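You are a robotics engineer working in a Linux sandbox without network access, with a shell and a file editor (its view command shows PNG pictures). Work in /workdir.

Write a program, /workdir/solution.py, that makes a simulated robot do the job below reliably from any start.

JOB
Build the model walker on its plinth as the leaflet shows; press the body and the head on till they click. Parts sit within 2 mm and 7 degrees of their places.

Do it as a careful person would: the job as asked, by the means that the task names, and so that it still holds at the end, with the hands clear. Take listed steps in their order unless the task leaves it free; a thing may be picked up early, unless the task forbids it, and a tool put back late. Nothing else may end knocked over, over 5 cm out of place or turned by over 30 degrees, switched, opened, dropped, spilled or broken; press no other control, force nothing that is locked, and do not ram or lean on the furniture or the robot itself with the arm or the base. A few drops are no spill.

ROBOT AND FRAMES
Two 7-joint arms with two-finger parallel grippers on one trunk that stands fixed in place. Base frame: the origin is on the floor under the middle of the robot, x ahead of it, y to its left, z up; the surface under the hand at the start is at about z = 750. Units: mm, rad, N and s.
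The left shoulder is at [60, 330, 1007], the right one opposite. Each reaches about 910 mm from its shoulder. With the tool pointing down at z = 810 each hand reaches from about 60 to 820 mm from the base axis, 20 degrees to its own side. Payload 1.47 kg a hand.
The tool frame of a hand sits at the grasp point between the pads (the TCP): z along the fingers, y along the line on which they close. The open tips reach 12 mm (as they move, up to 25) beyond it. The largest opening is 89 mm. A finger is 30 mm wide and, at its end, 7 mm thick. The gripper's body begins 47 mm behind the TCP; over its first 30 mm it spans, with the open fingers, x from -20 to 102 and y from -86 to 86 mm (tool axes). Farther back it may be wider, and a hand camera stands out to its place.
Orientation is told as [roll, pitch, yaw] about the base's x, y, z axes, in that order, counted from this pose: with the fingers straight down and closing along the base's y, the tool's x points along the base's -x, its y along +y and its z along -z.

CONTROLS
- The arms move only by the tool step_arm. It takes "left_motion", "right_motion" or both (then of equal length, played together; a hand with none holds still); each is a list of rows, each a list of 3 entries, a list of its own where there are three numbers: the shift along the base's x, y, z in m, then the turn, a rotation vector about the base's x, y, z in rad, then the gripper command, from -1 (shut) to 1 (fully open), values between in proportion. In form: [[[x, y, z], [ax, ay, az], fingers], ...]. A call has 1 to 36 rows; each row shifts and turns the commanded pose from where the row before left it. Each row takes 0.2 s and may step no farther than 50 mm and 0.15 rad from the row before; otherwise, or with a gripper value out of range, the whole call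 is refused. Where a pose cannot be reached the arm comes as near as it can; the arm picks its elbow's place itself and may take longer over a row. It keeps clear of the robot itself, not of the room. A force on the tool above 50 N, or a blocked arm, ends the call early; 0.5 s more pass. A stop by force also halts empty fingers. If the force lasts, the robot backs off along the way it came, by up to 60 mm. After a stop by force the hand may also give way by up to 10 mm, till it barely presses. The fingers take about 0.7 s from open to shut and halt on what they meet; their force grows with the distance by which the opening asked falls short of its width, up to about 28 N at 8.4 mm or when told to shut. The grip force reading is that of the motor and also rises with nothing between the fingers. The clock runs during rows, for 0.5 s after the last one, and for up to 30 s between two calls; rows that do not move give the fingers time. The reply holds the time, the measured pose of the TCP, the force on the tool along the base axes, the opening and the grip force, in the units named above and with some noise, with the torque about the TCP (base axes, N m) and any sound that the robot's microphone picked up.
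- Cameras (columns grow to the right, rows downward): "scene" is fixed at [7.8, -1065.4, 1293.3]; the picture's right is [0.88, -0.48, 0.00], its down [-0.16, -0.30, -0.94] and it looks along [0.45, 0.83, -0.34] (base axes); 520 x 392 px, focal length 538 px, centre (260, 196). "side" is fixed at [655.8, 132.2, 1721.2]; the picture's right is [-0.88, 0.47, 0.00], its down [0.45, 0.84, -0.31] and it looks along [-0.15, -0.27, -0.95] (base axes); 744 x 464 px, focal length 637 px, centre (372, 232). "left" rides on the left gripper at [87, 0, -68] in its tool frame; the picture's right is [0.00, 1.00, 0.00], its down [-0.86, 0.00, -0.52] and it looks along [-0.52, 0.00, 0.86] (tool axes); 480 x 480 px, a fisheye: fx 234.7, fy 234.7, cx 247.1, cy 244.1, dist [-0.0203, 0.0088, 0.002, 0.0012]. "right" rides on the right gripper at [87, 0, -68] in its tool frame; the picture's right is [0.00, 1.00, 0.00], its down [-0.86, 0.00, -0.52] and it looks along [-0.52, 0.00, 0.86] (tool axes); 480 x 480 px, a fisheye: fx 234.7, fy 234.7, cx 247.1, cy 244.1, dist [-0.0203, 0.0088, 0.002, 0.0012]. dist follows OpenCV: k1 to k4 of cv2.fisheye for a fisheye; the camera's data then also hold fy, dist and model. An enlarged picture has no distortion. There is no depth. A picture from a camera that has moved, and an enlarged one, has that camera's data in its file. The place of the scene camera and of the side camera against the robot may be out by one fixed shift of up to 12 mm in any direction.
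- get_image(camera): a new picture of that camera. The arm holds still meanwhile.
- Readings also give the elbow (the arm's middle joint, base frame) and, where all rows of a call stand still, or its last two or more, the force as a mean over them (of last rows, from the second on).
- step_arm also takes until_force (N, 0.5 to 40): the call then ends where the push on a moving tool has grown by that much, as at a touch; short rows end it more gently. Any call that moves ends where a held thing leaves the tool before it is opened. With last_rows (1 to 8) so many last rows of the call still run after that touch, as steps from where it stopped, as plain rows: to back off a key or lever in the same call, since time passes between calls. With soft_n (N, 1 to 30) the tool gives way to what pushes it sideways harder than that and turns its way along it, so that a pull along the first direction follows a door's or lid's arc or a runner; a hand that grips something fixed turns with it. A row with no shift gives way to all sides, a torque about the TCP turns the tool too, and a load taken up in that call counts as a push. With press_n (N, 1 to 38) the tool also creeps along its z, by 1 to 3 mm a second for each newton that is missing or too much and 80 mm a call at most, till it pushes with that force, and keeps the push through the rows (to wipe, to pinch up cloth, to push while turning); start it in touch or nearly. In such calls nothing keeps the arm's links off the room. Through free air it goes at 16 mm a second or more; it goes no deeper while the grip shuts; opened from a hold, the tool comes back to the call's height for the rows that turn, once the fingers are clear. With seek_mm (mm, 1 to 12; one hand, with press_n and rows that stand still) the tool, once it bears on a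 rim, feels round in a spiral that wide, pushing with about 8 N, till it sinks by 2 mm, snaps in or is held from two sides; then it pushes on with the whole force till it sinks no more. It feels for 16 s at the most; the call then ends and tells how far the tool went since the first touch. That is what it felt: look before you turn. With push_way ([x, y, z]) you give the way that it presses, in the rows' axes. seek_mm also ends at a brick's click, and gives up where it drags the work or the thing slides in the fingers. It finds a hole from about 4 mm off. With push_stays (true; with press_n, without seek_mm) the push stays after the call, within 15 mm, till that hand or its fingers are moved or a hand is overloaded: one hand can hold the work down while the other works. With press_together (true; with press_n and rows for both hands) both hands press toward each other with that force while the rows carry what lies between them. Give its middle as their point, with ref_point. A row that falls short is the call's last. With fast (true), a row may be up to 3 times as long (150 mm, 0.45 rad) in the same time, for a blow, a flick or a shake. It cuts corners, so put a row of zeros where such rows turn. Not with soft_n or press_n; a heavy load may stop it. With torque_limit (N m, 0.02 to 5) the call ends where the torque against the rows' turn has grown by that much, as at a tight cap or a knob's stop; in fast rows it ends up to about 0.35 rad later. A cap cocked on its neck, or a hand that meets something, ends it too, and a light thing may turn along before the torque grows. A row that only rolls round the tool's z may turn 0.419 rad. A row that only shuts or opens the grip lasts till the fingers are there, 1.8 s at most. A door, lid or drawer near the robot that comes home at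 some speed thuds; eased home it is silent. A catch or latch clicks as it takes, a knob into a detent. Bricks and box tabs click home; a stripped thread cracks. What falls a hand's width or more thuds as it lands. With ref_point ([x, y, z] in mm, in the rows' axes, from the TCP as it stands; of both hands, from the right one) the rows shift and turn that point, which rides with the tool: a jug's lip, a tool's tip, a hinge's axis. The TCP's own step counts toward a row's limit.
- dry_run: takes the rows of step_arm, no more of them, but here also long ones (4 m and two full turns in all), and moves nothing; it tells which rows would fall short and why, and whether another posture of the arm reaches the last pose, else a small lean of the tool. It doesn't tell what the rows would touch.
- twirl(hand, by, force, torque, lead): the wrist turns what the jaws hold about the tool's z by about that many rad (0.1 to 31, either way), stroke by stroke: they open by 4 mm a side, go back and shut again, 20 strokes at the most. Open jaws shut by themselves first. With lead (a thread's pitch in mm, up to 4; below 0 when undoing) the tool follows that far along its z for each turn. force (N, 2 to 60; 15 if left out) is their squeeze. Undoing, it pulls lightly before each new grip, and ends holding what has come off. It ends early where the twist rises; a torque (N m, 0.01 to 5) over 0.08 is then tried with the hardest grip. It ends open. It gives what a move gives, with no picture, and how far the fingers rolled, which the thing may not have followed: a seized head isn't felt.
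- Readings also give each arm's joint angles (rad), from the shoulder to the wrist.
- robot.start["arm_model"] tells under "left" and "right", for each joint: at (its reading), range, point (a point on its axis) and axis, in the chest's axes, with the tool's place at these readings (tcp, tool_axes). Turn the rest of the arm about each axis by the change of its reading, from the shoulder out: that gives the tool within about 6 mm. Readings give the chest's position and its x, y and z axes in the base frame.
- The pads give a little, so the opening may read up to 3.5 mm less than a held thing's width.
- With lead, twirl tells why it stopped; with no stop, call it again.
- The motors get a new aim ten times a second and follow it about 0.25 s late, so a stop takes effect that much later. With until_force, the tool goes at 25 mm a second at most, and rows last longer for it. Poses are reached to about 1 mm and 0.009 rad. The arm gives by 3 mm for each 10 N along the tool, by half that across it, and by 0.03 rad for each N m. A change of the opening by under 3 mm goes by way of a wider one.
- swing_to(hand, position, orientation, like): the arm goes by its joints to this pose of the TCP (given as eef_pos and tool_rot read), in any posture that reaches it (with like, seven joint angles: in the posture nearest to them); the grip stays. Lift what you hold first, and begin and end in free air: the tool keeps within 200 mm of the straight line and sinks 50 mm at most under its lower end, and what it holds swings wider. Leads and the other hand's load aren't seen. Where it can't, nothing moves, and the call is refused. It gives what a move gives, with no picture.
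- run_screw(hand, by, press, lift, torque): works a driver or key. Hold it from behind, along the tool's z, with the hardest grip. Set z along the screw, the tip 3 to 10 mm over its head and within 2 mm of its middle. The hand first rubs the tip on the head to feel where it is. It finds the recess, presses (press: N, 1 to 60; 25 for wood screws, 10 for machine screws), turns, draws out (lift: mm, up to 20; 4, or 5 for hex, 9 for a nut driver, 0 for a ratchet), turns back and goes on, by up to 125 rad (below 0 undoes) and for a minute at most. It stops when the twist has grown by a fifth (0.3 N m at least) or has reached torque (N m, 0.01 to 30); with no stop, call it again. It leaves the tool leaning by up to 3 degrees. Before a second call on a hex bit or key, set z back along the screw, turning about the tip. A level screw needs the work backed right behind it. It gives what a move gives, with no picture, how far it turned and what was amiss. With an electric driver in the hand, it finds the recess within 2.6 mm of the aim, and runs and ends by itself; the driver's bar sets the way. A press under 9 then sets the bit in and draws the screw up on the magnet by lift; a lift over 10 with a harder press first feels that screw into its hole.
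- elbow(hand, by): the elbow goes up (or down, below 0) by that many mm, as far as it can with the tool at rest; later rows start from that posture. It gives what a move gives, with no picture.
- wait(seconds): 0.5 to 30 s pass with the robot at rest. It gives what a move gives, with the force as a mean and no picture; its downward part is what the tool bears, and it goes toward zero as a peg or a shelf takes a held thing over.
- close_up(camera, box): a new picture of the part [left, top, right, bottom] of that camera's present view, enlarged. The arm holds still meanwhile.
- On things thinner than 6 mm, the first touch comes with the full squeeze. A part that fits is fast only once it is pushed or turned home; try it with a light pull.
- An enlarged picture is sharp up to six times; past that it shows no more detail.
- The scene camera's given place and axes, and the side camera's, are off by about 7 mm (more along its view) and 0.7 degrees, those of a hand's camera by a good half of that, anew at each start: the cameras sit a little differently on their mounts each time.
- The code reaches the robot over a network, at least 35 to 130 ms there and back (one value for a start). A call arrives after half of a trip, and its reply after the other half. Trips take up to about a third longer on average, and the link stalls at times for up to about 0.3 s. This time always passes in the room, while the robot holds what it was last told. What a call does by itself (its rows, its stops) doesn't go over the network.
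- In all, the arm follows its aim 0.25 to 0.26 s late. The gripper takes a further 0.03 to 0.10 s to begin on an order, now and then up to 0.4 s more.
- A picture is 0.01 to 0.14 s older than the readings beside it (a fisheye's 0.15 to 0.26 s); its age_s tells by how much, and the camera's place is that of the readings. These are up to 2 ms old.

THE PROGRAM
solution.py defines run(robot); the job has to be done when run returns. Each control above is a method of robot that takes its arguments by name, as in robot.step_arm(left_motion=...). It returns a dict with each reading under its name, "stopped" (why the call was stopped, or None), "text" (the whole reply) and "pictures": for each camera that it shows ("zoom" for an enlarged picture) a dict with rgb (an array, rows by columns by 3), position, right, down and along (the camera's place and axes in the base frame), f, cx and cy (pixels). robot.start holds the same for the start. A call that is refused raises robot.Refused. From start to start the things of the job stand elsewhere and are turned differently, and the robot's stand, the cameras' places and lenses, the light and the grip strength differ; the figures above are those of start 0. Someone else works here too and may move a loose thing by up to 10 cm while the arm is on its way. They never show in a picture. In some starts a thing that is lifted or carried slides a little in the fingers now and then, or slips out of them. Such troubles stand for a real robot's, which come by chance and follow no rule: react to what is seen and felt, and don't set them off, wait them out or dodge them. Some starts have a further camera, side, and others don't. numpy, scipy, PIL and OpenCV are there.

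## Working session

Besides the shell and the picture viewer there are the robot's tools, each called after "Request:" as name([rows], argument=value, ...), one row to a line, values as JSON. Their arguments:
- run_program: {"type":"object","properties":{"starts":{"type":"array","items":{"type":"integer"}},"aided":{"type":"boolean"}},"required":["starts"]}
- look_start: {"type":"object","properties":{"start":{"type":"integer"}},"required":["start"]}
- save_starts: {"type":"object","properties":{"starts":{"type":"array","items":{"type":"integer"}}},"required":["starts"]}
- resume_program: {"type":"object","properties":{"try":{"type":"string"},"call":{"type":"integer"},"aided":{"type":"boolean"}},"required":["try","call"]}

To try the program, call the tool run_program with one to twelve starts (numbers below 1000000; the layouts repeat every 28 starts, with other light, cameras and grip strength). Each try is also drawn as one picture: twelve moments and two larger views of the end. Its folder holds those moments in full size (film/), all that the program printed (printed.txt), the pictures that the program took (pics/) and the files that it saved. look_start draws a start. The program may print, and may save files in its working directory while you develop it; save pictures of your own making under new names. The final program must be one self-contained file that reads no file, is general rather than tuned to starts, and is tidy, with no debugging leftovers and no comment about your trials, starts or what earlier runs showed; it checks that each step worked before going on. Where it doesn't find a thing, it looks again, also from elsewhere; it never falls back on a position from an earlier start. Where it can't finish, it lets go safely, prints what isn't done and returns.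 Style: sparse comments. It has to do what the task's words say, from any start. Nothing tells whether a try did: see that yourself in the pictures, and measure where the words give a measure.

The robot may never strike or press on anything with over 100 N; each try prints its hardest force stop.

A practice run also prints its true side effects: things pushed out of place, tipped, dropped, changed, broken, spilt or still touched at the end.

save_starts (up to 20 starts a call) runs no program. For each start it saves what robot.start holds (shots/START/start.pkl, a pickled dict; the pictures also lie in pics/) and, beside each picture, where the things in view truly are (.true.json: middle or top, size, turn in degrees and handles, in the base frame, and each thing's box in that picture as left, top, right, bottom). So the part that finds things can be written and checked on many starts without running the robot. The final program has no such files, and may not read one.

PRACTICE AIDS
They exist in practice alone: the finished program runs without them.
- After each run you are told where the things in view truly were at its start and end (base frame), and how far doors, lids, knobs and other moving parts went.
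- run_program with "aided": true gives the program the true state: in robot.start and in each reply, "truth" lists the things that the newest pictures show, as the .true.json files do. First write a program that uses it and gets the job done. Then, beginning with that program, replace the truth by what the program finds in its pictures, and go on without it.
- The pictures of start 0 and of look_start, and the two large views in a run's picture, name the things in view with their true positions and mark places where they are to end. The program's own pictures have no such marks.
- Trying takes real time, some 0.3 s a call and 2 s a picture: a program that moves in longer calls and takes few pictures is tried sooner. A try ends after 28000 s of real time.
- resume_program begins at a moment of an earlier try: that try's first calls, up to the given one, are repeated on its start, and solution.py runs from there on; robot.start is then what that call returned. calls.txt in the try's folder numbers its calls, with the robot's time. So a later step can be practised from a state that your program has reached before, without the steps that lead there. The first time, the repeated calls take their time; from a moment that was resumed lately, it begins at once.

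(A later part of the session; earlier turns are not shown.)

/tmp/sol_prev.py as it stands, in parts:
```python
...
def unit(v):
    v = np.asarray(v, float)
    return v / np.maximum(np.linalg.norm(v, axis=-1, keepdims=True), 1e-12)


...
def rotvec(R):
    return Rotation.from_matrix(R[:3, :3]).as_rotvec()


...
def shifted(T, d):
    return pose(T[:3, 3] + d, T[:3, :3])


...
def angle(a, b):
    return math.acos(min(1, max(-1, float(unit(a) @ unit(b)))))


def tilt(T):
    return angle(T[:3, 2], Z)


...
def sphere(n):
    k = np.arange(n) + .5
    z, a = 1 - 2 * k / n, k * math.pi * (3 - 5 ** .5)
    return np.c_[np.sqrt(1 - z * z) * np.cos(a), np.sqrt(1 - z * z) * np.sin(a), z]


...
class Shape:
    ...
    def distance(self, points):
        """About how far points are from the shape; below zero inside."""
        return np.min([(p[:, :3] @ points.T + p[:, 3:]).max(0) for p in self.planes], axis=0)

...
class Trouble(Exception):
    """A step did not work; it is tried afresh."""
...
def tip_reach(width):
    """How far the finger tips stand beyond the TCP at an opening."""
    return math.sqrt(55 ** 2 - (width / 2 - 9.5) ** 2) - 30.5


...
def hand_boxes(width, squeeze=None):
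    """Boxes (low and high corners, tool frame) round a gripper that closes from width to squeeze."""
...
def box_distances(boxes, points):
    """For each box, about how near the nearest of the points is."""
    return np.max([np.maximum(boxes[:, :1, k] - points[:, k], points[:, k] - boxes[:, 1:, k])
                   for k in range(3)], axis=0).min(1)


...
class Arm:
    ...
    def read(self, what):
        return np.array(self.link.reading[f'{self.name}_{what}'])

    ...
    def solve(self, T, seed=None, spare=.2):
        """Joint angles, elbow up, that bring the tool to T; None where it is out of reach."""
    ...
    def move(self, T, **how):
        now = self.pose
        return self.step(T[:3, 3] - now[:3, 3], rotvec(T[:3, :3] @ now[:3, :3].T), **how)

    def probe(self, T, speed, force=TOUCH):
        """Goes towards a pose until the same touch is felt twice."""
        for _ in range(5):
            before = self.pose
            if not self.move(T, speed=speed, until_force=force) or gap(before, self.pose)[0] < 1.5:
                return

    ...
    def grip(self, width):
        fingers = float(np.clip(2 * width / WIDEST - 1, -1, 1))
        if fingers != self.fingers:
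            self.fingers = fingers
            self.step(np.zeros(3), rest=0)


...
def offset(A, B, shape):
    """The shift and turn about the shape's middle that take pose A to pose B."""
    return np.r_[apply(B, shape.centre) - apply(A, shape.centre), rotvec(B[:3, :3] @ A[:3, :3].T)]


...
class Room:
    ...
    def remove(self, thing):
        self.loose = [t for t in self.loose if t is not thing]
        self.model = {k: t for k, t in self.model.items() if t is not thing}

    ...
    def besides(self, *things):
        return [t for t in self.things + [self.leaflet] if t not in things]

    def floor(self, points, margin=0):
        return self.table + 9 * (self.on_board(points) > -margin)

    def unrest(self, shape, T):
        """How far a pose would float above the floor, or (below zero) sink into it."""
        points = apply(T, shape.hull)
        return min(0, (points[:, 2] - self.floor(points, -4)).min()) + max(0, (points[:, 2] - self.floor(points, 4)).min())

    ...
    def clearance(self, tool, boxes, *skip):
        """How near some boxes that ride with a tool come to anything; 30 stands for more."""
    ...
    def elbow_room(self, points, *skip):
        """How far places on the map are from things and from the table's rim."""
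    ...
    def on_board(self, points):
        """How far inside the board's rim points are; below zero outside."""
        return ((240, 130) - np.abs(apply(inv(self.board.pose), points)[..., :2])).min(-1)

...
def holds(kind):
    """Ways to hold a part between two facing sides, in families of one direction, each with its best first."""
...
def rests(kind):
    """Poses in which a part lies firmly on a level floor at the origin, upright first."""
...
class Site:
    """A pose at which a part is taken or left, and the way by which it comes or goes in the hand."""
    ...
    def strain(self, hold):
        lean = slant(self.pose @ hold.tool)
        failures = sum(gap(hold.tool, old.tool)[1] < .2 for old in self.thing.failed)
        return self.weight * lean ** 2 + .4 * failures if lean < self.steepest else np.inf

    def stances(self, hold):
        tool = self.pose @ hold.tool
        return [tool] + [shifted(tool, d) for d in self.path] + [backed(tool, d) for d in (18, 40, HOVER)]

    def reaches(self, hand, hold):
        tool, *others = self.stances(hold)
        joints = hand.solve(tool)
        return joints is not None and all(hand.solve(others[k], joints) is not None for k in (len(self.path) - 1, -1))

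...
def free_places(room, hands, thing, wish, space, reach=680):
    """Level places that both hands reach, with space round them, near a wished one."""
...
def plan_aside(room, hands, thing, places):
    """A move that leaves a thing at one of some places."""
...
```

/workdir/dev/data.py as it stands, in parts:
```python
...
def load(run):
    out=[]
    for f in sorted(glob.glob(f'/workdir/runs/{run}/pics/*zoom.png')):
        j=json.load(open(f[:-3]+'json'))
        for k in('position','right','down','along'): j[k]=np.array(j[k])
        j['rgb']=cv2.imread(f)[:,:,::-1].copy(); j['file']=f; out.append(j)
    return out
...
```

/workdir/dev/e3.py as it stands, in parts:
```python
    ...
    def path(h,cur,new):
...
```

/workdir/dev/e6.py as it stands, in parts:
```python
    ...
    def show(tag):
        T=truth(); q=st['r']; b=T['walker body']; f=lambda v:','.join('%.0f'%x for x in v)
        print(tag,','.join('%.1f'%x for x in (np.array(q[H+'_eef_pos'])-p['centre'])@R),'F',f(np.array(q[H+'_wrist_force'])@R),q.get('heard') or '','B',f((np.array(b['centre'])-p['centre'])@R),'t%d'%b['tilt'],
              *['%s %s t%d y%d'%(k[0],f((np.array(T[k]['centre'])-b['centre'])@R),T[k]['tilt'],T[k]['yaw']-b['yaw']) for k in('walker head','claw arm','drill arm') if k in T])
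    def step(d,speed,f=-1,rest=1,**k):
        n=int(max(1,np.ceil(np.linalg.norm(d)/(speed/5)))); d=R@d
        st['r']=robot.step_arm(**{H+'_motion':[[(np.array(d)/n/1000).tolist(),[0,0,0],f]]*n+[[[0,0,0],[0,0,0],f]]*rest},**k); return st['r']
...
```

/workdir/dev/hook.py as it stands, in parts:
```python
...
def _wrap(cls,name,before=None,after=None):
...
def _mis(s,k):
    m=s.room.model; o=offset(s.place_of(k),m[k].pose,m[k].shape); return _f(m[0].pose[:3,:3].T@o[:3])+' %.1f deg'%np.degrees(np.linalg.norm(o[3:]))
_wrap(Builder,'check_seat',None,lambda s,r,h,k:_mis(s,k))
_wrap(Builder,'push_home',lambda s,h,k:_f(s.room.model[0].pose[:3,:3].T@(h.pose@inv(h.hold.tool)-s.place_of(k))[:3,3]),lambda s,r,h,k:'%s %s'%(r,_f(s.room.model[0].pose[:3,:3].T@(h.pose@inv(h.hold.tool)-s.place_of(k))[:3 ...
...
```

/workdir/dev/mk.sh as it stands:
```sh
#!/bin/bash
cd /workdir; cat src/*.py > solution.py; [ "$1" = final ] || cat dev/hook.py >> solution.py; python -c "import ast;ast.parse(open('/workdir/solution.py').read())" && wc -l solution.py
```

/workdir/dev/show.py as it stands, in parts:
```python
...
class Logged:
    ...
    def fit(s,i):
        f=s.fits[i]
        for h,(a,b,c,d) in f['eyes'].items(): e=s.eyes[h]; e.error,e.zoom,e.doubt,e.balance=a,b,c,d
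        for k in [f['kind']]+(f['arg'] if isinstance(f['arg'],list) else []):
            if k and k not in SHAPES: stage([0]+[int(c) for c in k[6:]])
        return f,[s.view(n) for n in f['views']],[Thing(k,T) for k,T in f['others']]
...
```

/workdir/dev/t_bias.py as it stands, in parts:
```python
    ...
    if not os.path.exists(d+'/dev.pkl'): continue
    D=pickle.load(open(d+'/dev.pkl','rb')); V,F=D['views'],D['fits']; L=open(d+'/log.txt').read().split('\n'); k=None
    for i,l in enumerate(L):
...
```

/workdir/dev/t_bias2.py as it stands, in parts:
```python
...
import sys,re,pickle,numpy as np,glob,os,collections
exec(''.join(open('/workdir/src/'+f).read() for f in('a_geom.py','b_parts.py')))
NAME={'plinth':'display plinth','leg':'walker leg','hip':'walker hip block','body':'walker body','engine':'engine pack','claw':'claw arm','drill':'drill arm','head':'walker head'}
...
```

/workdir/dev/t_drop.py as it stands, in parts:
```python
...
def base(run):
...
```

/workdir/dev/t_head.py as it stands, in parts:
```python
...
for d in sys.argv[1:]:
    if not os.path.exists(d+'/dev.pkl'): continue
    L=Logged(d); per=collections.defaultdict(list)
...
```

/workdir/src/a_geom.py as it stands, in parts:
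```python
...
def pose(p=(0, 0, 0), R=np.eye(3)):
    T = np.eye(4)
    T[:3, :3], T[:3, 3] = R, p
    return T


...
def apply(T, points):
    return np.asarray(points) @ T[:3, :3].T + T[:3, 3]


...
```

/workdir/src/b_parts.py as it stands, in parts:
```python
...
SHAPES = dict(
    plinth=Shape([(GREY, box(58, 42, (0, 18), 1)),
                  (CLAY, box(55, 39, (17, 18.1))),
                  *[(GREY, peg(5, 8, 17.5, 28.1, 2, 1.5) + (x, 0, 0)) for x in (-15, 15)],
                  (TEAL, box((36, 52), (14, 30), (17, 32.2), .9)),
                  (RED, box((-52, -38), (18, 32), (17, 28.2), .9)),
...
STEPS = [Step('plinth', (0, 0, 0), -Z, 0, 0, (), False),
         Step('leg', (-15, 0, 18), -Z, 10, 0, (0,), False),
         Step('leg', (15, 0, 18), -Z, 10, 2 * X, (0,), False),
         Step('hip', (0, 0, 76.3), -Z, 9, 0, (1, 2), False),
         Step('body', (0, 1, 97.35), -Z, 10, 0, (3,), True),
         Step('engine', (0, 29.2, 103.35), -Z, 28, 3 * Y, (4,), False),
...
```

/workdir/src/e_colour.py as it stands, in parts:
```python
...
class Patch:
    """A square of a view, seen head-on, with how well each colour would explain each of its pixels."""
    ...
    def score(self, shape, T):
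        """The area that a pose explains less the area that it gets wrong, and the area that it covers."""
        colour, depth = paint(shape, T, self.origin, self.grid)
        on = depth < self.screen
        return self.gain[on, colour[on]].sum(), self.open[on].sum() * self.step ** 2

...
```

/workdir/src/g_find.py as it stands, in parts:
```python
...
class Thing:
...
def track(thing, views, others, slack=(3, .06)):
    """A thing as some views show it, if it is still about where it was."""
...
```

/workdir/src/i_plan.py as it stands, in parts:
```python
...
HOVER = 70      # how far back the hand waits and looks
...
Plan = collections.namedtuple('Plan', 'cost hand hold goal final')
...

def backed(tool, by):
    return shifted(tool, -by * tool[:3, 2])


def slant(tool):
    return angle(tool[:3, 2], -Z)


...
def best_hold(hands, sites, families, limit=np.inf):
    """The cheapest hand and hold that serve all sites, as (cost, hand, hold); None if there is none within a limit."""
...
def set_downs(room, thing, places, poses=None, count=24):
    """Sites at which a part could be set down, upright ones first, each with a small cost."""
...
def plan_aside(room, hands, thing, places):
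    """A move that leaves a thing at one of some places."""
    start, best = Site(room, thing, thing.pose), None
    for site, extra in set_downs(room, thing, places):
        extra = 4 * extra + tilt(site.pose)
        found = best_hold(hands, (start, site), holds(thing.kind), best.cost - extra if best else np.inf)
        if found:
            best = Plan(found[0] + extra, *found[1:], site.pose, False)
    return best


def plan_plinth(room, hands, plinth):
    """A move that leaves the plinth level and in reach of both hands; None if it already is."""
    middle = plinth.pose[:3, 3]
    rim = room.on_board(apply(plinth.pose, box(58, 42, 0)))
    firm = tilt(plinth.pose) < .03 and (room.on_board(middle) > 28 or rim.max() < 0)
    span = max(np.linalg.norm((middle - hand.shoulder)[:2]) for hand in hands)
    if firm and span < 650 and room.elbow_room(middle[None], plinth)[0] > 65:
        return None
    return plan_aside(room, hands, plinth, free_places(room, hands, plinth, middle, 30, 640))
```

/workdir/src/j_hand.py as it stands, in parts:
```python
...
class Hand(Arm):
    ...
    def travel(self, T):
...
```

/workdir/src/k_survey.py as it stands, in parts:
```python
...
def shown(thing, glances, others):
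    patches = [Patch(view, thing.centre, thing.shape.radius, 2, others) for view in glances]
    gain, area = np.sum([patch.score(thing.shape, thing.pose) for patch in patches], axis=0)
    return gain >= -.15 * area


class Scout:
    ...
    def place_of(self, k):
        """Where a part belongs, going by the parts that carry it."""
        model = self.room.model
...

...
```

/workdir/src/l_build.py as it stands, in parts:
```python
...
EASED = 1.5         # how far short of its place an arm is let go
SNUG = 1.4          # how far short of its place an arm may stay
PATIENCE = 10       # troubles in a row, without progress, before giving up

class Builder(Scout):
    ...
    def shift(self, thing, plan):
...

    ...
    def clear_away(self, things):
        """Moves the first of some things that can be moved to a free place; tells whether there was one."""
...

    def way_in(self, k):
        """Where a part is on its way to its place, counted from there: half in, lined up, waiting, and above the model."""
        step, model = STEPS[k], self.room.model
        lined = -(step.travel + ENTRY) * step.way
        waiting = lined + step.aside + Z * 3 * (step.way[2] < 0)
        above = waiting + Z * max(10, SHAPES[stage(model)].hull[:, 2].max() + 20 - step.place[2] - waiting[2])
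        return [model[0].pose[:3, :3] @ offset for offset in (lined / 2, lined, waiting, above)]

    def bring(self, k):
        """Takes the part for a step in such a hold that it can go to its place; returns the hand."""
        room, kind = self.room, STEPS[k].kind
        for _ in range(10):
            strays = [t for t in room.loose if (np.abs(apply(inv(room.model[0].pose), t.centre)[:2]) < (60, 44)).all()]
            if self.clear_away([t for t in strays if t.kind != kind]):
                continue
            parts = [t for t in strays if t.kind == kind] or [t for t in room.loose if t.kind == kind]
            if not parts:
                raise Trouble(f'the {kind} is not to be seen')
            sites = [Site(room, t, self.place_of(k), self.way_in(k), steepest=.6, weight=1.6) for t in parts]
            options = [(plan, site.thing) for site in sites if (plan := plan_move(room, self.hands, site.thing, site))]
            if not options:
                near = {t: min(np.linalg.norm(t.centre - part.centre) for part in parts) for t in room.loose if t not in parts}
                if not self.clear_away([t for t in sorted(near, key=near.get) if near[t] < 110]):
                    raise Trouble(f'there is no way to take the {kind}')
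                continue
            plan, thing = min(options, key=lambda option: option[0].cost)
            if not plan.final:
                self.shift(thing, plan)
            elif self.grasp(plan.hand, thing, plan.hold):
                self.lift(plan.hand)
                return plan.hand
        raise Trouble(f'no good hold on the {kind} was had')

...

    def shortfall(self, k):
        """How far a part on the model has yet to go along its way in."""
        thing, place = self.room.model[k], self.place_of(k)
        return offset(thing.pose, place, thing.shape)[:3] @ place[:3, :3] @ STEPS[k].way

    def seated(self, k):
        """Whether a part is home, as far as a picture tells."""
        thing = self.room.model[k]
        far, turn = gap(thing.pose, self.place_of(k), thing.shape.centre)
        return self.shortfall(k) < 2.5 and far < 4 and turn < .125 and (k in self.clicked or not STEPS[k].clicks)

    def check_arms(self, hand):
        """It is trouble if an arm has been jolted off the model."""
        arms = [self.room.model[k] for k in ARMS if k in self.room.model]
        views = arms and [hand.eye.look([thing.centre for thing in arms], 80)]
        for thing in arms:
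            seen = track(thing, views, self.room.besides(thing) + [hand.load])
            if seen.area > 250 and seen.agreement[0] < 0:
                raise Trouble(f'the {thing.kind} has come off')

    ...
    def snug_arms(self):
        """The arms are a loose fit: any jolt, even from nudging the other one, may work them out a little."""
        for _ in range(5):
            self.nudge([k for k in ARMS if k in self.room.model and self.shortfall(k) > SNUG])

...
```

```bash
cd /workdir; cat > dev/t_play.py <<'EOF'
"""arms' play at the shoulder, for fits of free arms on the model"""
import sys,re,pickle,numpy as np,glob,os
exec(''.join(open('/workdir/src/'+f).read() for f in('a_geom.py','b_parts.py')))
for d in sys.argv[1:]:
    if not os.path.exists(d+'/dev.pkl'): continue
    D=pickle.load(open(d+'/dev.pkl','rb')); V,F=D['views'],D['fits']; line=''; mode=''
    for l in open(d+'/log.txt'):
        m=re.search(r' (nudge|inspect|attach|survey) ',l)
        if m:
            mode=m[1]
            if mode in('nudge','inspect'): line+=' |'+mode[0]
        m=re.search(r'#(\d+) track (claw|drill)',l)
        if m and mode in('nudge','inspect'):
            f=F[int(m[1])]; k=6+(m[2]=='drill'); b=[T for kd,T in f['others'] if kd=='body']
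            if not b: continue
            P=b[0]@pose(np.subtract(STEPS[k].place,STEPS[4].place)); e=lambda p:(apply(P,p)-apply(f['T'],p))@P[:3,:3]@STEPS[k].way
            line+=' %s%.1f/%.1f'%(m[2][0],e(SHAPES[m[2]].centre),e(39.6*Z))
    print(d[-11:],line)
EOF
python dev/t_play.py runs/02[67]_*
```

```text
026_start61 
026_start65  |n c1.6/2.8 d1.2/1.9 |i c2.0/3.2 d1.4/2.5 |n c1.0/1.8 d1.2/1.7
026_start68  |n c1.8/2.9 d0.1/0.2 |i c1.8/3.0 d1.8/2.9 |n c1.7/2.8 d0.2/0.5
026_start69  |n c1.2/2.1 d2.0/3.0 |i c1.7/2.8 d1.7/2.9 |n c1.7/2.4 d1.1/1.7
026_start70  |n c1.1/1.7 d1.7/2.8 |i c1.4/2.5 d1.8/3.0 |n c1.0/1.8 d0.5/0.6
026_start88  |n c1.5/2.5 d0.6/1.3 |i c1.3/2.4 d3.1/3.9 |n d0.9/1.8 |i c1.5/2.6 d0.8/1.6 |n c1.6/2.7 d0.1/0.1
027_start71  |n c1.5/2.1 d-0.0/-0.0 |i c1.6/2.7 d1.7/3.0 |n c1.9/2.9 d0.5/1.3
027_start72  |n c1.2/1.9 d0.7/1.4 |i c1.8/2.8 d1.7/2.9 |n c1.2/1.9 d0.0/0.0
027_start73  |n c1.4/1.9 d1.0/1.9 |i c1.9/2.8 d-13.3/-13.6 |n c1.6/2.4 d1.2/2.0 |i c2.1/3.1 d0.9/1.7 |n c1.2/1.9 d1.1/1.9
027_start74  |n c0.9/1.3 d0.9/1.8 |i c1.5/2.5 d2.1/3.6 |n c1.0/1.4 d0.9/1.8
027_start75  |n c2.0/3.2 d0.7/1.3 |i c2.1/3.4 d1.7/2.7 |n c1.4/2.3 d0.6/1.2
027_start76  |n c1.1/1.9 d1.6/2.8 |i c1.7/2.9 d-13.5/-15.2 |n c0.9/1.5 d0.4/0.7 |i c1.0/1.6 d0.3/0.7 |n c1.1/1.8 d0.8/1.5
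```

```bash
cd /workdir; python - <<'EOF'
def sub(f,a,b):
    s=open(f).read(); assert s.count(a)==1,(f,a,s.count(a)); open(f,'w').write(s.replace(a,b))
f='src/l_build.py'
sub(f,'''SNUG = 1.4          # how far short of its place an arm may stay
''','''SHOULDER = 39.6 * Z
''')
sub(f,'''    def shortfall(self, k):
        """How far a part on the model has yet to go along its way in."""
        thing, place = self.room.model[k], self.place_of(k)
        return offset(thing.pose, place, thing.shape)[:3] @ place[:3, :3] @ STEPS[k].way
''','''    def shortfall(self, k, point):
        """How far a point of a part on the model has yet to go along the part's way in."""
        place = self.place_of(k)
        return (apply(place, point) - apply(self.room.model[k].pose, point)) @ place[:3, :3] @ STEPS[k].way
''')
sub(f,'''        return self.shortfall(k) < 2.5 and far < 4 and turn < .125 and (k in self.clicked or not STEPS[k].clicks)
''','''        return (self.shortfall(k, thing.shape.centre) < 2.5 and far < 4 and turn < .125
                and (k in self.clicked or not STEPS[k].clicks))
''')
sub(f,'self.shortfall(k) > SNUG','self.shortfall(k, SHOULDER) > 2.05')
sub('dev/hook.py',"_wrap(Builder,'check_seat',None,lambda s,r,h,k:_mis(s,k))","_wrap(Builder,'check_seat',None,lambda s,r,h,k:_mis(s,k)+(' sh %.1f'%s.shortfall(k,SHOULDER) if k in ARMS else '')); _wrap(Builder,'check_arms')")
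EOF
cat > dev/t_chk.py <<'EOF'
"""check_arms on logged views taken while the head is held over the model"""
exec(open('/workdir/dev/show.py').read().split("if __name__")[0])
for d in sys.argv[1:]:
    if not os.path.exists(d+'/dev.pkl'): continue
    L=Logged(d); last=None
    for i,f in enumerate(L.fits):
        if f['name']=='track' and f['kind']=='body' and {'head','claw','drill'}<={k for k,_ in f['others']} and len(f['views'])==1 and L.meta[f['views'][0]]['opening']<30: last=i
    if last is None: continue
    f,V,O=L.fit(last); O=O+[Thing('body',f['T'])]; line=''
    for t in O:
        if t.kind in('claw','drill'):
            oth=[o for o in O if o is not t]; s=track(t,V,oth)
            g=Thing(t.kind,shifted(t.pose,t.pose[:3,0]*22*(1 if t.kind=='drill' else -1))); g=track(g,V,oth+[t])
            line+=' %s a%4d %.2f/%.2f  ghost a%4d %.2f/%.2f |'%(t.kind,s.area,*s.agreement,g.area,*g.agreement)
    print(d[-11:],line)
EOF
python dev/t_chk.py runs/02[2367]_*
```

```text
022_start56  claw a 935 0.83/0.88  ghost a 383 -0.86/0.04 | drill a 915 0.83/0.89  ghost a 287 -0.77/0.04 |
022_start59  drill a   0 0.00/0.00  ghost a   0 0.00/0.00 | claw a 448 0.76/0.71  ghost a  27 0.02/0.24 |
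023_start62  claw a 925 0.71/0.87  ghost a 355 -0.85/0.03 | drill a 959 0.81/0.85  ghost a 122 0.48/0.85 |
023_start63  claw a 929 0.72/0.84  ghost a 331 -0.83/0.03 | drill a 894 0.75/0.88  ghost a 445 -0.84/0.01 |
023_start64  claw a1019 0.73/0.84  ghost a 408 -0.77/0.07 | drill a1050 0.70/0.86  ghost a 442 -0.82/0.07 |
023_start66  claw a 945 0.76/0.87  ghost a  31 0.29/0.74 | drill a 961 0.82/0.86  ghost a 392 -0.84/0.03 |
023_start67  claw a 891 0.76/0.81  ghost a 438 -0.87/0.01 | drill a 880 0.77/0.86  ghost a 271 -0.73/0.05 |
026_start61  claw a   0 0.00/0.00  ghost a   0 0.00/0.00 | drill a 488 0.78/0.67  ghost a  17 -0.17/0.52 |
026_start65  claw a1129 0.79/0.85  ghost a 206 -0.76/0.05 | drill a1021 0.76/0.77  ghost a 374 -0.80/0.02 |
026_start68  claw a 931 0.78/0.85  ghost a  16 -0.03/0.88 | drill a 951 0.78/0.80  ghost a 250 -0.77/0.05 |
026_start69  claw a 778 0.75/0.89  ghost a   4 -0.07/0.69 | drill a 793 0.85/0.91  ghost a 431 -0.62/0.03 |
026_start70  claw a1025 0.81/0.84  ghost a 591 -0.90/0.02 | drill a 995 0.72/0.80  ghost a 466 -0.87/0.02 |
026_start88  claw a 927 0.73/0.85  ghost a 416 -0.85/0.04 | drill a 915 0.79/0.82  ghost a 313 -0.63/0.03 |
027_start71  claw a1135 0.77/0.83  ghost a 488 -0.87/0.02 | drill a1028 0.74/0.70  ghost a 208 -0.76/0.06 |
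027_start72  claw a 939 0.72/0.84  ghost a 389 -0.83/0.05 | drill a 917 0.80/0.84  ghost a 484 -0.85/0.01 |
027_start73  claw a1055 0.61/0.72  ghost a 360 -0.86/0.09 | drill a 662 0.76/0.82  ghost a   3 -0.05/0.42 |
027_start74  claw a 920 0.71/0.88  ghost a 378 -0.86/0.05 | drill a 922 0.78/0.87  ghost a 379 -0.73/0.05 |
027_start75  claw a 949 0.79/0.83  ghost a 440 -0.87/0.01 | drill a 909 0.80/0.90  ghost a 332 -0.81/0.04 |
027_start76  claw a1041 0.38/0.74  ghost a 439 -0.71/0.11 | drill a 646 0.67/0.77  ghost a   1 0.00/0.00 |
```

```bash
cd /workdir; cat > dev/t_chk.py <<'EOF'
"""check_arms on logged views taken while the head is held over the model"""
exec(open('/workdir/dev/show.py').read().split("if __name__")[0])
def ratio(t,V,O):
    g,a=Patch(V[0],t.centre,t.shape.radius,2,O).score(t.shape,t.pose); return g/max(a,1)
for d in sys.argv[1:]:
    if not os.path.exists(d+'/dev.pkl'): continue
    L=Logged(d); last=after=None
    for i,f in enumerate(L.fits):
        if f['name']=='track' and f['kind']=='body' and {'head','claw','drill'}<={k for k,_ in f['others']} and len(f['views'])==1 and L.meta[f['views'][0]]['opening']<30 and max(T[2,3] for k,T in f['others'] if k=='head')>880: last=i
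    if last is None: continue
    after=next(i for i,f in enumerate(L.fits) if i>last and f['kind']=='body')
    line=''
    for j in (last,after):
      f,V,O=L.fit(j); O=O+[Thing('body',f['T'])]
      for t in O:
        if t.kind in('claw','drill'):
            oth=[o for o in O if o is not t]
            line+=' %s %.2f (%.2f)'%(t.kind,ratio(t,V,oth),min(ratio(Thing(t.kind,shifted(t.pose,4*w)),V,oth) for w in(X,Y,-X,-Y)))
      line+=' |'
    print(d[-11:],line)
EOF
python dev/t_chk.py runs/02[2367]_*
```

```text
022_start56  claw 0.89 (0.44) drill 0.84 (0.52) | claw 0.86 (0.35) drill 0.81 (0.52) |
022_start59  drill 0.00 (0.00) claw 0.85 (0.52) | drill 0.77 (0.05) claw 0.67 (0.40) |
023_start62  claw 0.78 (0.49) drill 0.78 (0.51) | claw 0.35 (0.03) drill 0.63 (0.34) |
023_start63  claw 0.77 (0.46) drill 0.82 (0.41) | claw 0.72 (0.37) drill 0.63 (0.43) |
023_start64  claw 0.71 (0.40) drill 0.74 (0.44) | claw 0.73 (0.41) drill 0.70 (0.46) |
023_start66  claw 0.76 (0.44) drill 0.82 (0.53) | claw 0.74 (0.40) drill 0.76 (0.55) |
023_start67  claw 0.76 (0.42) drill 0.84 (0.46) | claw 0.75 (0.34) drill 0.73 (0.48) |
026_start65  claw 0.79 (0.47) drill 0.79 (0.46) | claw 0.86 (0.39) drill 0.76 (0.54) |
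026_start68  claw 0.82 (0.48) drill 0.76 (0.55) | claw 0.83 (0.42) drill 0.68 (0.35) |
026_start69  claw 0.83 (0.44) drill 0.91 (0.47) | claw 0.61 (0.27) drill 0.77 (0.44) |
026_start70  claw 0.81 (0.43) drill 0.74 (0.46) | claw 0.78 (0.52) drill 0.77 (0.38) |
026_start88  claw 0.74 (0.47) drill 0.83 (0.50) | claw 0.71 (0.35) drill 0.63 (0.33) |
027_start71  claw 0.76 (0.41) drill 0.67 (0.42) | claw 0.76 (0.39) drill 0.63 (0.37) |
027_start72  claw 0.77 (0.49) drill 0.84 (0.48) | claw 0.63 (0.30) drill 0.70 (0.44) |
027_start73  claw 0.55 (0.24) drill 0.76 (0.47) | claw 0.84 (0.32) drill 0.85 (0.45) |
027_start74  claw 0.70 (0.48) drill 0.78 (0.52) | claw 0.62 (0.39) drill 0.70 (0.42) |
027_start75  claw 0.80 (0.43) drill 0.85 (0.48) | claw 0.76 (0.41) drill 0.77 (0.46) |
027_start76  claw 0.32 (0.01) drill 0.69 (0.46) | claw 0.61 (0.28) drill 0.70 (0.29) |
```

```bash
cd /workdir; python - <<'EOF'
def sub(f,a,b):
    s=open(f).read(); assert s.count(a)==1,(f,a,s.count(a)); open(f,'w').write(s.replace(a,b))
f='src/l_build.py'
sub(f,'''        for thing in arms:
            seen = track(thing, views, self.room.besides(thing) + [hand.load])
            if seen.area > 250 and seen.agreement[0] < 0:
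''','''        for thing in arms:
            if not shown(thing, views, self.room.besides(thing) + [hand.load]):
''')
sub(f,'''                near = {t: min(np.linalg.norm(t.centre - part.centre) for part in parts) for t in room.loose if t not in parts}
                if not self.clear_away([t for t in sorted(near, key=near.get) if near[t] < 110]):
                    raise Trouble(f'there is no way to take the {kind}')
                continue
''','''                near = {t: min(np.linalg.norm(t.centre - other.centre) for other in parts + [room.model[0]])
                        for t in room.loose if t not in parts}
                if self.clear_away([t for t in sorted(near, key=near.get) if near[t] < 110]):
                    continue
                if not self.clear_away(parts):
                    self.shove(parts[0])
                raise Trouble(f'the {kind} could not be taken where it lay')
''')
sub(f,'''    def way_in(self, k):''','''    def shove(self, thing):
        """Pushes a part that cannot be taken towards the open. It has to be found again afterwards."""
        plan = plan_shove(self.room, self.hands, thing)
        if plan:
            hand, first, stroke = plan
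            self.use(hand).grip(0)
            hand.travel(backed(first, HOVER))
            hand.probe(first, 25)
            if gap(hand.pose, first)[0] < 4:
                hand.probe(shifted(first, stroke), 20, 3.5)
                hand.step(-3 * unit(stroke), speed=20)
            hand.move(backed(hand.pose, HOVER), speed=60)
            self.room.remove(thing)

    def way_in(self, k):''')
sub('src/i_plan.py','''def plan_plinth(''','''def plan_shove(room, hands, thing, length=45):
    """A stroke of the shut fingers that pushes a part towards the open: the hand, its first pose and its shift."""
    cloud, middle = apply(thing.pose, thing.shape.cloud), apply(thing.pose, thing.shape.mass_centre)
    boxes, options = hand_boxes(0), []

    def leeway(points):
        return min(0, (points[:, 2] - room.floor(points)).min(),
                   *(t.shape.distance(apply(inv(t.pose), points)).min() for t in room.besides(thing)))

    for way in (rot(Z * a) @ X for a in np.arange(16) * math.pi / 8):
        if all(leeway(cloud + d * way) > leeway(cloud) - 1.5 for d in range(5, length + 1, 10)):
            end = middle + length * way
            span = min(np.linalg.norm((end - hand.shoulder)[:2]) for hand in hands)
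            worth = min(90, room.elbow_room(end[None], thing)[0]) / 40 - max(0, abs(span - 460) - 130) / 40
            for lean, yaw, depth in itertools.product(unit(sphere(90)[:22] + .2 * Z), range(4), (8, 3, -2)):
                R = arc(Z, lean) @ rot(Z * (math.atan2(way[1], way[0]) + yaw * math.pi / 2)) @ DOWN
                cost = angle(lean, Z) ** 2 + .1 * (yaw % 2 == 0) - .02 * depth - worth
                options.append((cost, pose(middle - depth * Z - tip_reach(0) * R[:, 2], R), way))
    for _, tool, way in sorted(options, key=lambda option: option[0]):
        back = next((d for d in range(6, 70, 3) if box_distances(boxes, apply(inv(tool), cloud + d * way)).min() > 3), 0)
        first = shifted(tool, -back * way)
        poses = [shifted(first, d * way) for d in np.linspace(0, length, 6)]
        poses += [backed(poses[-1], d) for d in (18, 40, HOVER)]
        if (back > 6 and all(room.clearance(T, boxes, thing) > 1.8 for T in poses)
                and all(room.clearance(backed(first, d), boxes) > 1.8 for d in (9, 18, 40, HOVER))):
            for hand in hands:
                joints = hand.solve(first)
                if joints is not None and all(hand.solve(T, joints) is not None for T in (backed(first, HOVER), poses[5], poses[-1])):
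                    return hand, first, length * way
    return None


def plan_plinth(''')
EOF
python - <<'EOF'
import pickle
D=pickle.load(open('/workdir/dev/cache/drops_026_start61_0.pkl','rb')); print(len(D),sum(d[3] for d in D),sum(d[4] for d in D))
EOF
cat > dev/t_shove.py <<'EOF'
"""drops without a plan: does shoving free them?"""
exec(open('/workdir/dev/t_drop.py').read().split("if __name__=='__main__':\n    out")[0])
for f in sys.argv[1:]:
  for run,k,T0,p,a in pickle.load(open(f,'rb')):
    if a: continue
    B,T=base(run); room=B.room; room.model={j:Thing(STEPS[j].kind,T@pose(STEPS[j].place)) for j in range(k)}; t=Thing(STEPS[k].kind,T0); room.loose=[t]; line=''
    for n in range(4):
        t0=time.time(); s=plan_shove(room,B.hands,t); line+=' (%d,%d,%d) %.0fs'%(*apply(inv(T),t.centre),time.time()-t0)
        if not s: line+=' NONE'; break
        line+=' %s sl%d'%(s[0].name[0],np.degrees(slant(s[1]))); t.pose=shifted(t.pose,s[2]*.9)
        if all(np.abs(apply(inv(T),t.centre)[:2])>0) and any(np.abs(apply(inv(T),t.centre)[:2])>(70,54)): t.pose=shifted(t.pose,-Z*max(0,room.unrest(t.shape,t.pose)))
        if plan(B,k,t): line+=' ok'; break
    print(run[-2:],T[:2,3].round(),t.kind,line,flush=True)
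EOF
timeout 550 python dev/t_shove.py dev/cache/drops_026_start61_0.pkl
```

```text
54 50 50
61 [585.  -5.] claw  (40,61,20) 3s l sl19 ok
69 [572.  21.] claw  (27,27,39) 3s l sl38 (7,62,9) 7s l sl19 ok
70 [570. -48.] claw  (-7,-59,8) 7s l sl19 (29,-75,8) 1s l sl12 (13,-113,8) 1s r sl7 (-24,-128,8) 1s l sl7
70 [570. -48.] claw  (26,79,13) 4s r sl28 (63,94,13) 1s r sl12 (64,134,13) 1s r sl7 ok
```

```bash
cd /workdir; cat > /tmp/q.py <<'EOF'
exec(open('/workdir/dev/t_drop.py').read().split("if __name__=='__main__':\n    out")[0])
D=[d for d in pickle.load(open('/workdir/dev/cache/drops_026_start61_0.pkl','rb')) if not d[4]]
run,k,T0,p,a=D[2]
B,T=base(run); room=B.room; room.model={j:Thing(STEPS[j].kind,T@pose(STEPS[j].place)) for j in range(k)}; t=Thing(STEPS[k].kind,T0); room.loose=[t]
t.pose=shifted(t.pose,T[:3,:3]@(20,-54,0)); print(t.centre,t.pose[2,:3],room.on_board(t.centre),room.unrest(t.shape,t.pose))
s=Site(room,t,t.pose)
for fam in holds(t.kind):
    if np.isfinite(s.strain(fam[0])):
        best=[]
        for h in fam:
            boxes=hand_boxes(h.width+PLAY,h.width); best.append(min(room.clearance(x,boxes,t) for x in s.stances(h)))
        h=fam[int(np.argmax(best))]
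        print('slant %d w %.0f n %d best clear %.1f flaw %.2f'%(np.degrees(slant(t.pose@h.tool)),h.width,len(fam),max(best),h.flaw),[s.reaches(x,h) for x in B.hands])
print(plan_aside(room,B.hands,t,free_places(room,B.hands,t,t.centre,90)))
EOF
python /tmp/q.py
```

```text
[480.31419899  22.84454943 766.97806442] [-0.00358168  0.6960451  -0.71798912] -47.83633411741124 -0.060199928427778104
slant 59 w 18 n 78 best clear -12.0 flaw 1.48 [False, False]
slant 59 w 18 n 78 best clear 8.2 flaw 0.59 [False, False]
slant 44 w 18 n 78 best clear 8.2 flaw 0.69 [False, False]
slant 44 w 18 n 78 best clear 8.2 flaw 0.54 [False, False]
slant 29 w 18 n 73 best clear 8.2 flaw 0.57 [True, False]
slant 29 w 18 n 73 best clear 8.2 flaw 0.57 [True, False]
slant 14 w 18 n 67 best clear 17.0 flaw 1.64 [True, True]
slant 14 w 18 n 67 best clear 17.0 flaw 1.64 [True, True]
slant 0 w 18 n 62 best clear 26.4 flaw 1.71 [True, True]
slant 0 w 18 n 62 best clear 26.4 flaw 1.71 [True, True]
slant 15 w 18 n 58 best clear 30.0 flaw 0.94 [True, True]
slant 15 w 18 n 58 best clear 30.0 flaw 0.94 [True, True]
slant 30 w 18 n 54 best clear 30.0 flaw 0.72 [True, True]
slant 30 w 18 n 54 best clear 30.0 flaw 0.72 [True, True]
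slant 45 w 18 n 54 best clear 30.0 flaw 0.79 [True, True]
slant 45 w 18 n 54 best clear 22.1 flaw 1.05 [True, True]
slant 60 w 18 n 43 best clear 30.0 flaw 0.77 [True, False]
slant 60 w 18 n 43 best clear -11.8 flaw 1.02 [True, False]
slant 44 w 48 n 30 best clear -8.5 flaw 1.23 [True, False]
slant 44 w 48 n 30 best clear 0.4 flaw 1.90 [False, False]
slant 46 w 48 n 41 best clear -7.3 flaw 2.04 [True, False]
slant 46 w 48 n 41 best clear -0.6 flaw 1.86 [True, False]
slant 51 w 48 n 43 best clear 0.2 flaw 2.17 [True, False]
slant 51 w 48 n 43 best clear 0.2 flaw 2.17 [True, False]
slant 59 w 48 n 38 best clear -2.0 flaw 2.31 [True, False]
slant 59 w 48 n 38 best clear -2.0 flaw 2.31 [True, False]
slant 59 w 48 n 39 best clear -9.7 flaw 1.54 [False, True]
slant 59 w 48 n 39 best clear -9.7 flaw 1.54 [False, True]
slant 51 w 48 n 38 best clear -5.2 flaw 1.33 [False, False]
slant 51 w 48 n 38 best clear -5.2 flaw 1.33 [False, False]
slant 46 w 48 n 39 best clear -6.1 flaw 1.56 [False, False]
slant 46 w 48 n 39 best clear -5.5 flaw 2.00 [False, False]
slant 60 w 51 n 61 best clear 2.6 flaw 2.07 [False, False]
slant 60 w 51 n 61 best clear 2.6 flaw 2.07 [False, False]
slant 53 w 51 n 65 best clear 1.6 flaw 1.54 [True, False]
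slant 53 w 51 n 65 best clear 1.6 flaw 1.54 [True, False]
slant 47 w 51 n 62 best clear 2.1 flaw 1.83 [True, False]
slant 47 w 51 n 62 best clear 2.1 flaw 1.83 [True, False]
slant 45 w 51 n 60 best clear 1.4 flaw 2.22 [True, True]
slant 45 w 51 n 60 best clear 1.4 flaw 2.22 [True, True]
slant 47 w 51 n 62 best clear 2.1 flaw 1.47 [True, True]
slant 47 w 51 n 62 best clear 2.1 flaw 1.47 [True, True]
slant 52 w 51 n 66 best clear 1.9 flaw 1.53 [False, False]
slant 52 w 51 n 66 best clear 1.9 flaw 1.53 [False, False]
slant 60 w 51 n 69 best clear 2.8 flaw 2.28 [False, False]
slant 60 w 51 n 69 best clear 2.8 flaw 2.28 [False, False]
None
```

```bash
cd /workdir; cat > dev/t_rest.py <<'EOF'
"""every stable rest in the open: is there a plan?"""
exec(open('/workdir/dev/t_drop.py').read().split("if __name__=='__main__':\n    out")[0])
def all_rests(kind):
    shape,found=SHAPES[kind],[]
    for plane in ConvexHull(shape.hull).equations:
        R=arc(plane[:3],-Z); T=pose(-plane[3]*Z-(R@shape.mass_centre)*(1,1,0),R); points=apply(T,shape.hull); feet=points[points[:,2]<.3,:2]
        if all(angle(T[2,:3],o[2,:3])>.15 for o,_ in found):
            m=-ConvexHull(feet,qhull_options='QJ').equations[:,2].max()/apply(T,shape.mass_centre)[2]
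            if m>.08: found.append((T,m))
    return found
if __name__=='__main__':
  B,P=base('026_start70'); room=B.room
  for k in map(int,sys.argv[1:]):
    kind=STEPS[k].kind; room.model={j:Thing(STEPS[j].kind,P@pose(STEPS[j].place)) for j in range(k)}
    for T,m in all_rests(kind):
        if T[2,0]<-.05 and kind not in('claw','drill'): continue
        line=''; t0=time.time()
        for yaw in (0,1.6,3.2,4.8):
            t=Thing(kind,pose((450,100,room.floor(np.array([450,100,0]))),rot(Z*yaw))@T); room.loose=[t]; p=plan(B,k,t)
            line+=' %4.1f'%p.cost if p else ' NONE'
        print(kind,T[2,:3].round(2),'margin %.2f'%m,any(angle(T[2,:3],r[2,:3])<.1 for r in rests(kind)),line,'%.0fs'%(time.time()-t0),flush=True)
EOF
(timeout 560 python dev/t_rest.py 6 2 3 8 > /tmp/r1.txt &  timeout 560 python dev/t_rest.py 7 4 5 > /tmp/r2.txt; wait); cat /tmp/r1.txt /tmp/r2.txt
```

```text
claw [-0.95 -0.    0.3 ] margin 0.65 True   2.4  1.8  2.4  1.8 7s
claw [-0.62 -0.78  0.02] margin 0.21 False   3.4  3.4  3.6  5.8 23s
claw [ 1.   -0.    0.01] margin 1.48 True   3.3  3.1  3.1  3.1 21s
claw [ 0.    0.82 -0.57] margin 0.24 False  NONE NONE NONE NONE 16s
claw [0. 0. 1.] margin 0.31 True   0.8  0.8  0.8  0.8 3s
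claw [ 0.   -1.    0.03] margin 0.43 True   2.8  3.0  2.8  3.0 15s
claw [-0.  0. -1.] margin 0.22 False   6.5  6.6  6.6  6.7 33s
leg [ 1.    0.   -0.05] margin 0.81 True   3.8  2.6  3.6  2.6 14s
leg [0.01 0.   1.  ] margin 0.51 True   0.7  0.7  0.7  0.7 1s
leg [ 0.   -0.98 -0.18] margin 0.64 True   3.7  3.9  3.6  4.4 22s
leg [-0.    0.95 -0.32] margin 0.54 True   3.8  5.5  3.9  5.5 34s
hip [ 0. -1.  0.] margin 0.55 True   2.1  3.5  2.1  3.4 18s
hip [1. 0. 0.] margin 0.30 True   3.2  1.8  3.1  1.8 10s
hip [0.   0.01 1.  ] margin 1.29 True   0.5  0.5  0.5  0.5 1s
hip [-0.    0.75 -0.66] margin 0.36 True   5.8  5.6  5.8  5.6 110s
hip [ 0.55  0.   -0.83] margin 0.32 True   5.9  5.9  5.9  5.9 109s
drill [ 0.    0.83 -0.56] margin 0.21 False  NONE NONE NONE NONE 16s
drill [ 0.   -0.03  1.  ] margin 0.16 True   0.8  0.8  0.8  0.8 4s
drill [ 0.62 -0.78  0.02] margin 0.19 False   3.7  3.8  6.1  3.8 28s
drill [0.95 0.   0.3 ] margin 0.43 True   1.9  1.8  1.9  1.8 4s
drill [-1.    0.    0.01] margin 1.25 True   3.1  3.2  3.2  3.1 17s
drill [ 0.   -1.    0.03] margin 0.45 True   3.1  3.2  3.1  3.1 25s
drill [-0.  0. -1.] margin 0.24 False   6.6  6.7  6.8  6.8 27s
body [ 0.42  0.   -0.91] margin 0.24 False   6.4  6.3  6.3  6.3 16s
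body [1. 0. 0.] margin 0.62 True   3.2  1.9  2.9  1.9 5s
body [0. 0. 1.] margin 0.70 True   0.3  0.3  0.3  0.3 0s
body [ 0.    0.69 -0.72] margin 0.10 False   7.3  7.5  7.4  7.5 20s
body [0.72 0.7  0.  ] margin 0.13 False   3.7  3.4  3.6  3.4 15s
body [0. 1. 0.] margin 0.18 False   1.6  2.6  2.6  2.6 5s
body [0.   0.93 0.37] margin 0.20 False   1.1  2.1  2.1  1.1 2s
body [ 0.   -0.76  0.65] margin 0.17 False   0.7  0.7  0.7  0.7 0s
body [ 0.35 -0.94 -0.  ] margin 0.09 False   5.4  2.9  3.9  3.0 17s
body [-0.   -0.57 -0.82] margin 0.15 False   5.7  5.7  5.7  5.7 27s
body [-0.  0. -1.] margin 0.08 False   6.3  6.4  6.3  6.5 18s
body [ 0. -1.  0.] margin 0.28 True   1.6  2.6  1.6  2.6 3s
body [-0.   -0.79 -0.61] margin 0.17 False   5.4  5.4  5.4  5.4 32s
engine [0.   0.01 1.  ] margin 0.57 True   0.7  0.7  0.7  0.7 3s
engine [1. 0. 0.] margin 0.61 True   2.8  2.7  2.9  2.8 11s
engine [0. 1. 0.] margin 1.50 True   2.0  2.8  2.8  2.9 14s
engine [ 0. -1.  0.] margin 0.59 True   3.0  2.8  2.8  2.8 15s
engine [-0.  0. -1.] margin 0.08 False   6.5  6.3  6.5  6.4 18s
```

```bash
cd /workdir; python - <<'EOF'
def sub(f,a,b):
    s=open(f).read(); assert s.count(a)==1,(f,a,s.count(a)); open(f,'w').write(s.replace(a,b))
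f='src/i_plan.py'
sub(f,'''    """A move that leaves a thing at one of some places."""
    start, best = Site(room, thing, thing.pose), None
    for site, extra in set_downs(room, thing, places):
        extra = 4 * extra + tilt(site.pose)
        found = best_hold(hands, (start, site), holds(thing.kind), best.cost - extra if best else np.inf)
        if found:
            best = Plan(found[0] + extra, *found[1:], site.pose, False)
    return best
''','''    """A move that leaves a thing at one of some places: at rest, or else tipped so that it sinks to one."""
    start, best = Site(room, thing, thing.pose), None
    for poses in (rests(thing.kind), [tipped(thing, share) for share in (.8, .6)]):
        for site, extra in set_downs(room, thing, places, poses):
            extra = 4 * extra + tilt(site.pose)
            found = best_hold(hands, (start, site), holds(thing.kind), best.cost - extra if best else np.inf)
            if found:
                best = Plan(found[0] + extra, *found[1:], site.pose, False)
        if best:
            break
    return best
''')
sub(f,'''def backed(tool, by):''','''def tipped(thing, share):
    """The pose in which a thing touches a level floor at the origin when turned some of the way to upright."""
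    R = rot(share * rotvec(arc(thing.pose[:3, 2], Z))) @ thing.pose[:3, :3]
    return pose(-(R @ thing.shape.mass_centre) * (1, 1, 0) - Z * (thing.shape.hull @ R[2]).min(), R)


def backed(tool, by):''')
EOF
cat > /tmp/q.py <<'EOF'
exec(open('/workdir/dev/t_rest.py').read().split("if __name__=='__main__':\n  B,P")[0])
B,P=base('026_start70'); room=B.room
for k in (6,7):
    kind=STEPS[k].kind; room.model={j:Thing(STEPS[j].kind,P@pose(STEPS[j].place)) for j in range(k)}
    T=[T for T,m in all_rests(kind) if T[2,1]>.7][0]
    for xy in ((450,100),(400,-200),(680,200)):
      line=''; t0=time.time()
      for yaw in (0,1,2,3,4,5):
        t=Thing(kind,pose((*xy,room.floor(np.array([*xy,0]))),rot(Z*yaw))@T); room.loose=[t]; p=plan_aside(room,B.hands,t,free_places(room,B.hands,t,t.centre,90))
        line+=' %4.1f/%d'%(p.cost,np.degrees(tilt(p.goal))) if p else ' NONE'
      print(kind,xy,line,'%.0fs'%(time.time()-t0),flush=True)
EOF
(SEED=100 timeout 3000 python dev/t_drop.py 022_start59 023_start62 023_start63 023_start64 023_start66 023_start67 026_start61 026_start65 026_start68 026_start69 026_start70 026_start88 027_start76 > /tmp/drop1.txt 2>&1 &) ; timeout 500 python /tmp/q.py
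```

```text
claw (450, 100)   1.8/49  2.0/49  1.8/49  1.8/49  1.9/49  1.8/49 127s
claw (400, -200)   1.8/49  1.8/49  2.2/49  1.8/49  2.0/49  3.4/49 117s
claw (680, 200)   1.8/49  3.9/49  4.1/49  1.8/49  2.0/49  1.8/49 85s
drill (450, 100)   1.8/49  1.9/49  1.8/49  1.8/49  2.2/49  1.8/49 127s
```

```bash
cd /workdir; ls dev/resume.pkl 2>&1; dev/mk.sh; mkdir -p bak/src_044; cp src/*.py bak/src_044/
```

```text
ls: cannot access 'dev/resume.pkl': No such file or directory
2270 solution.py
```

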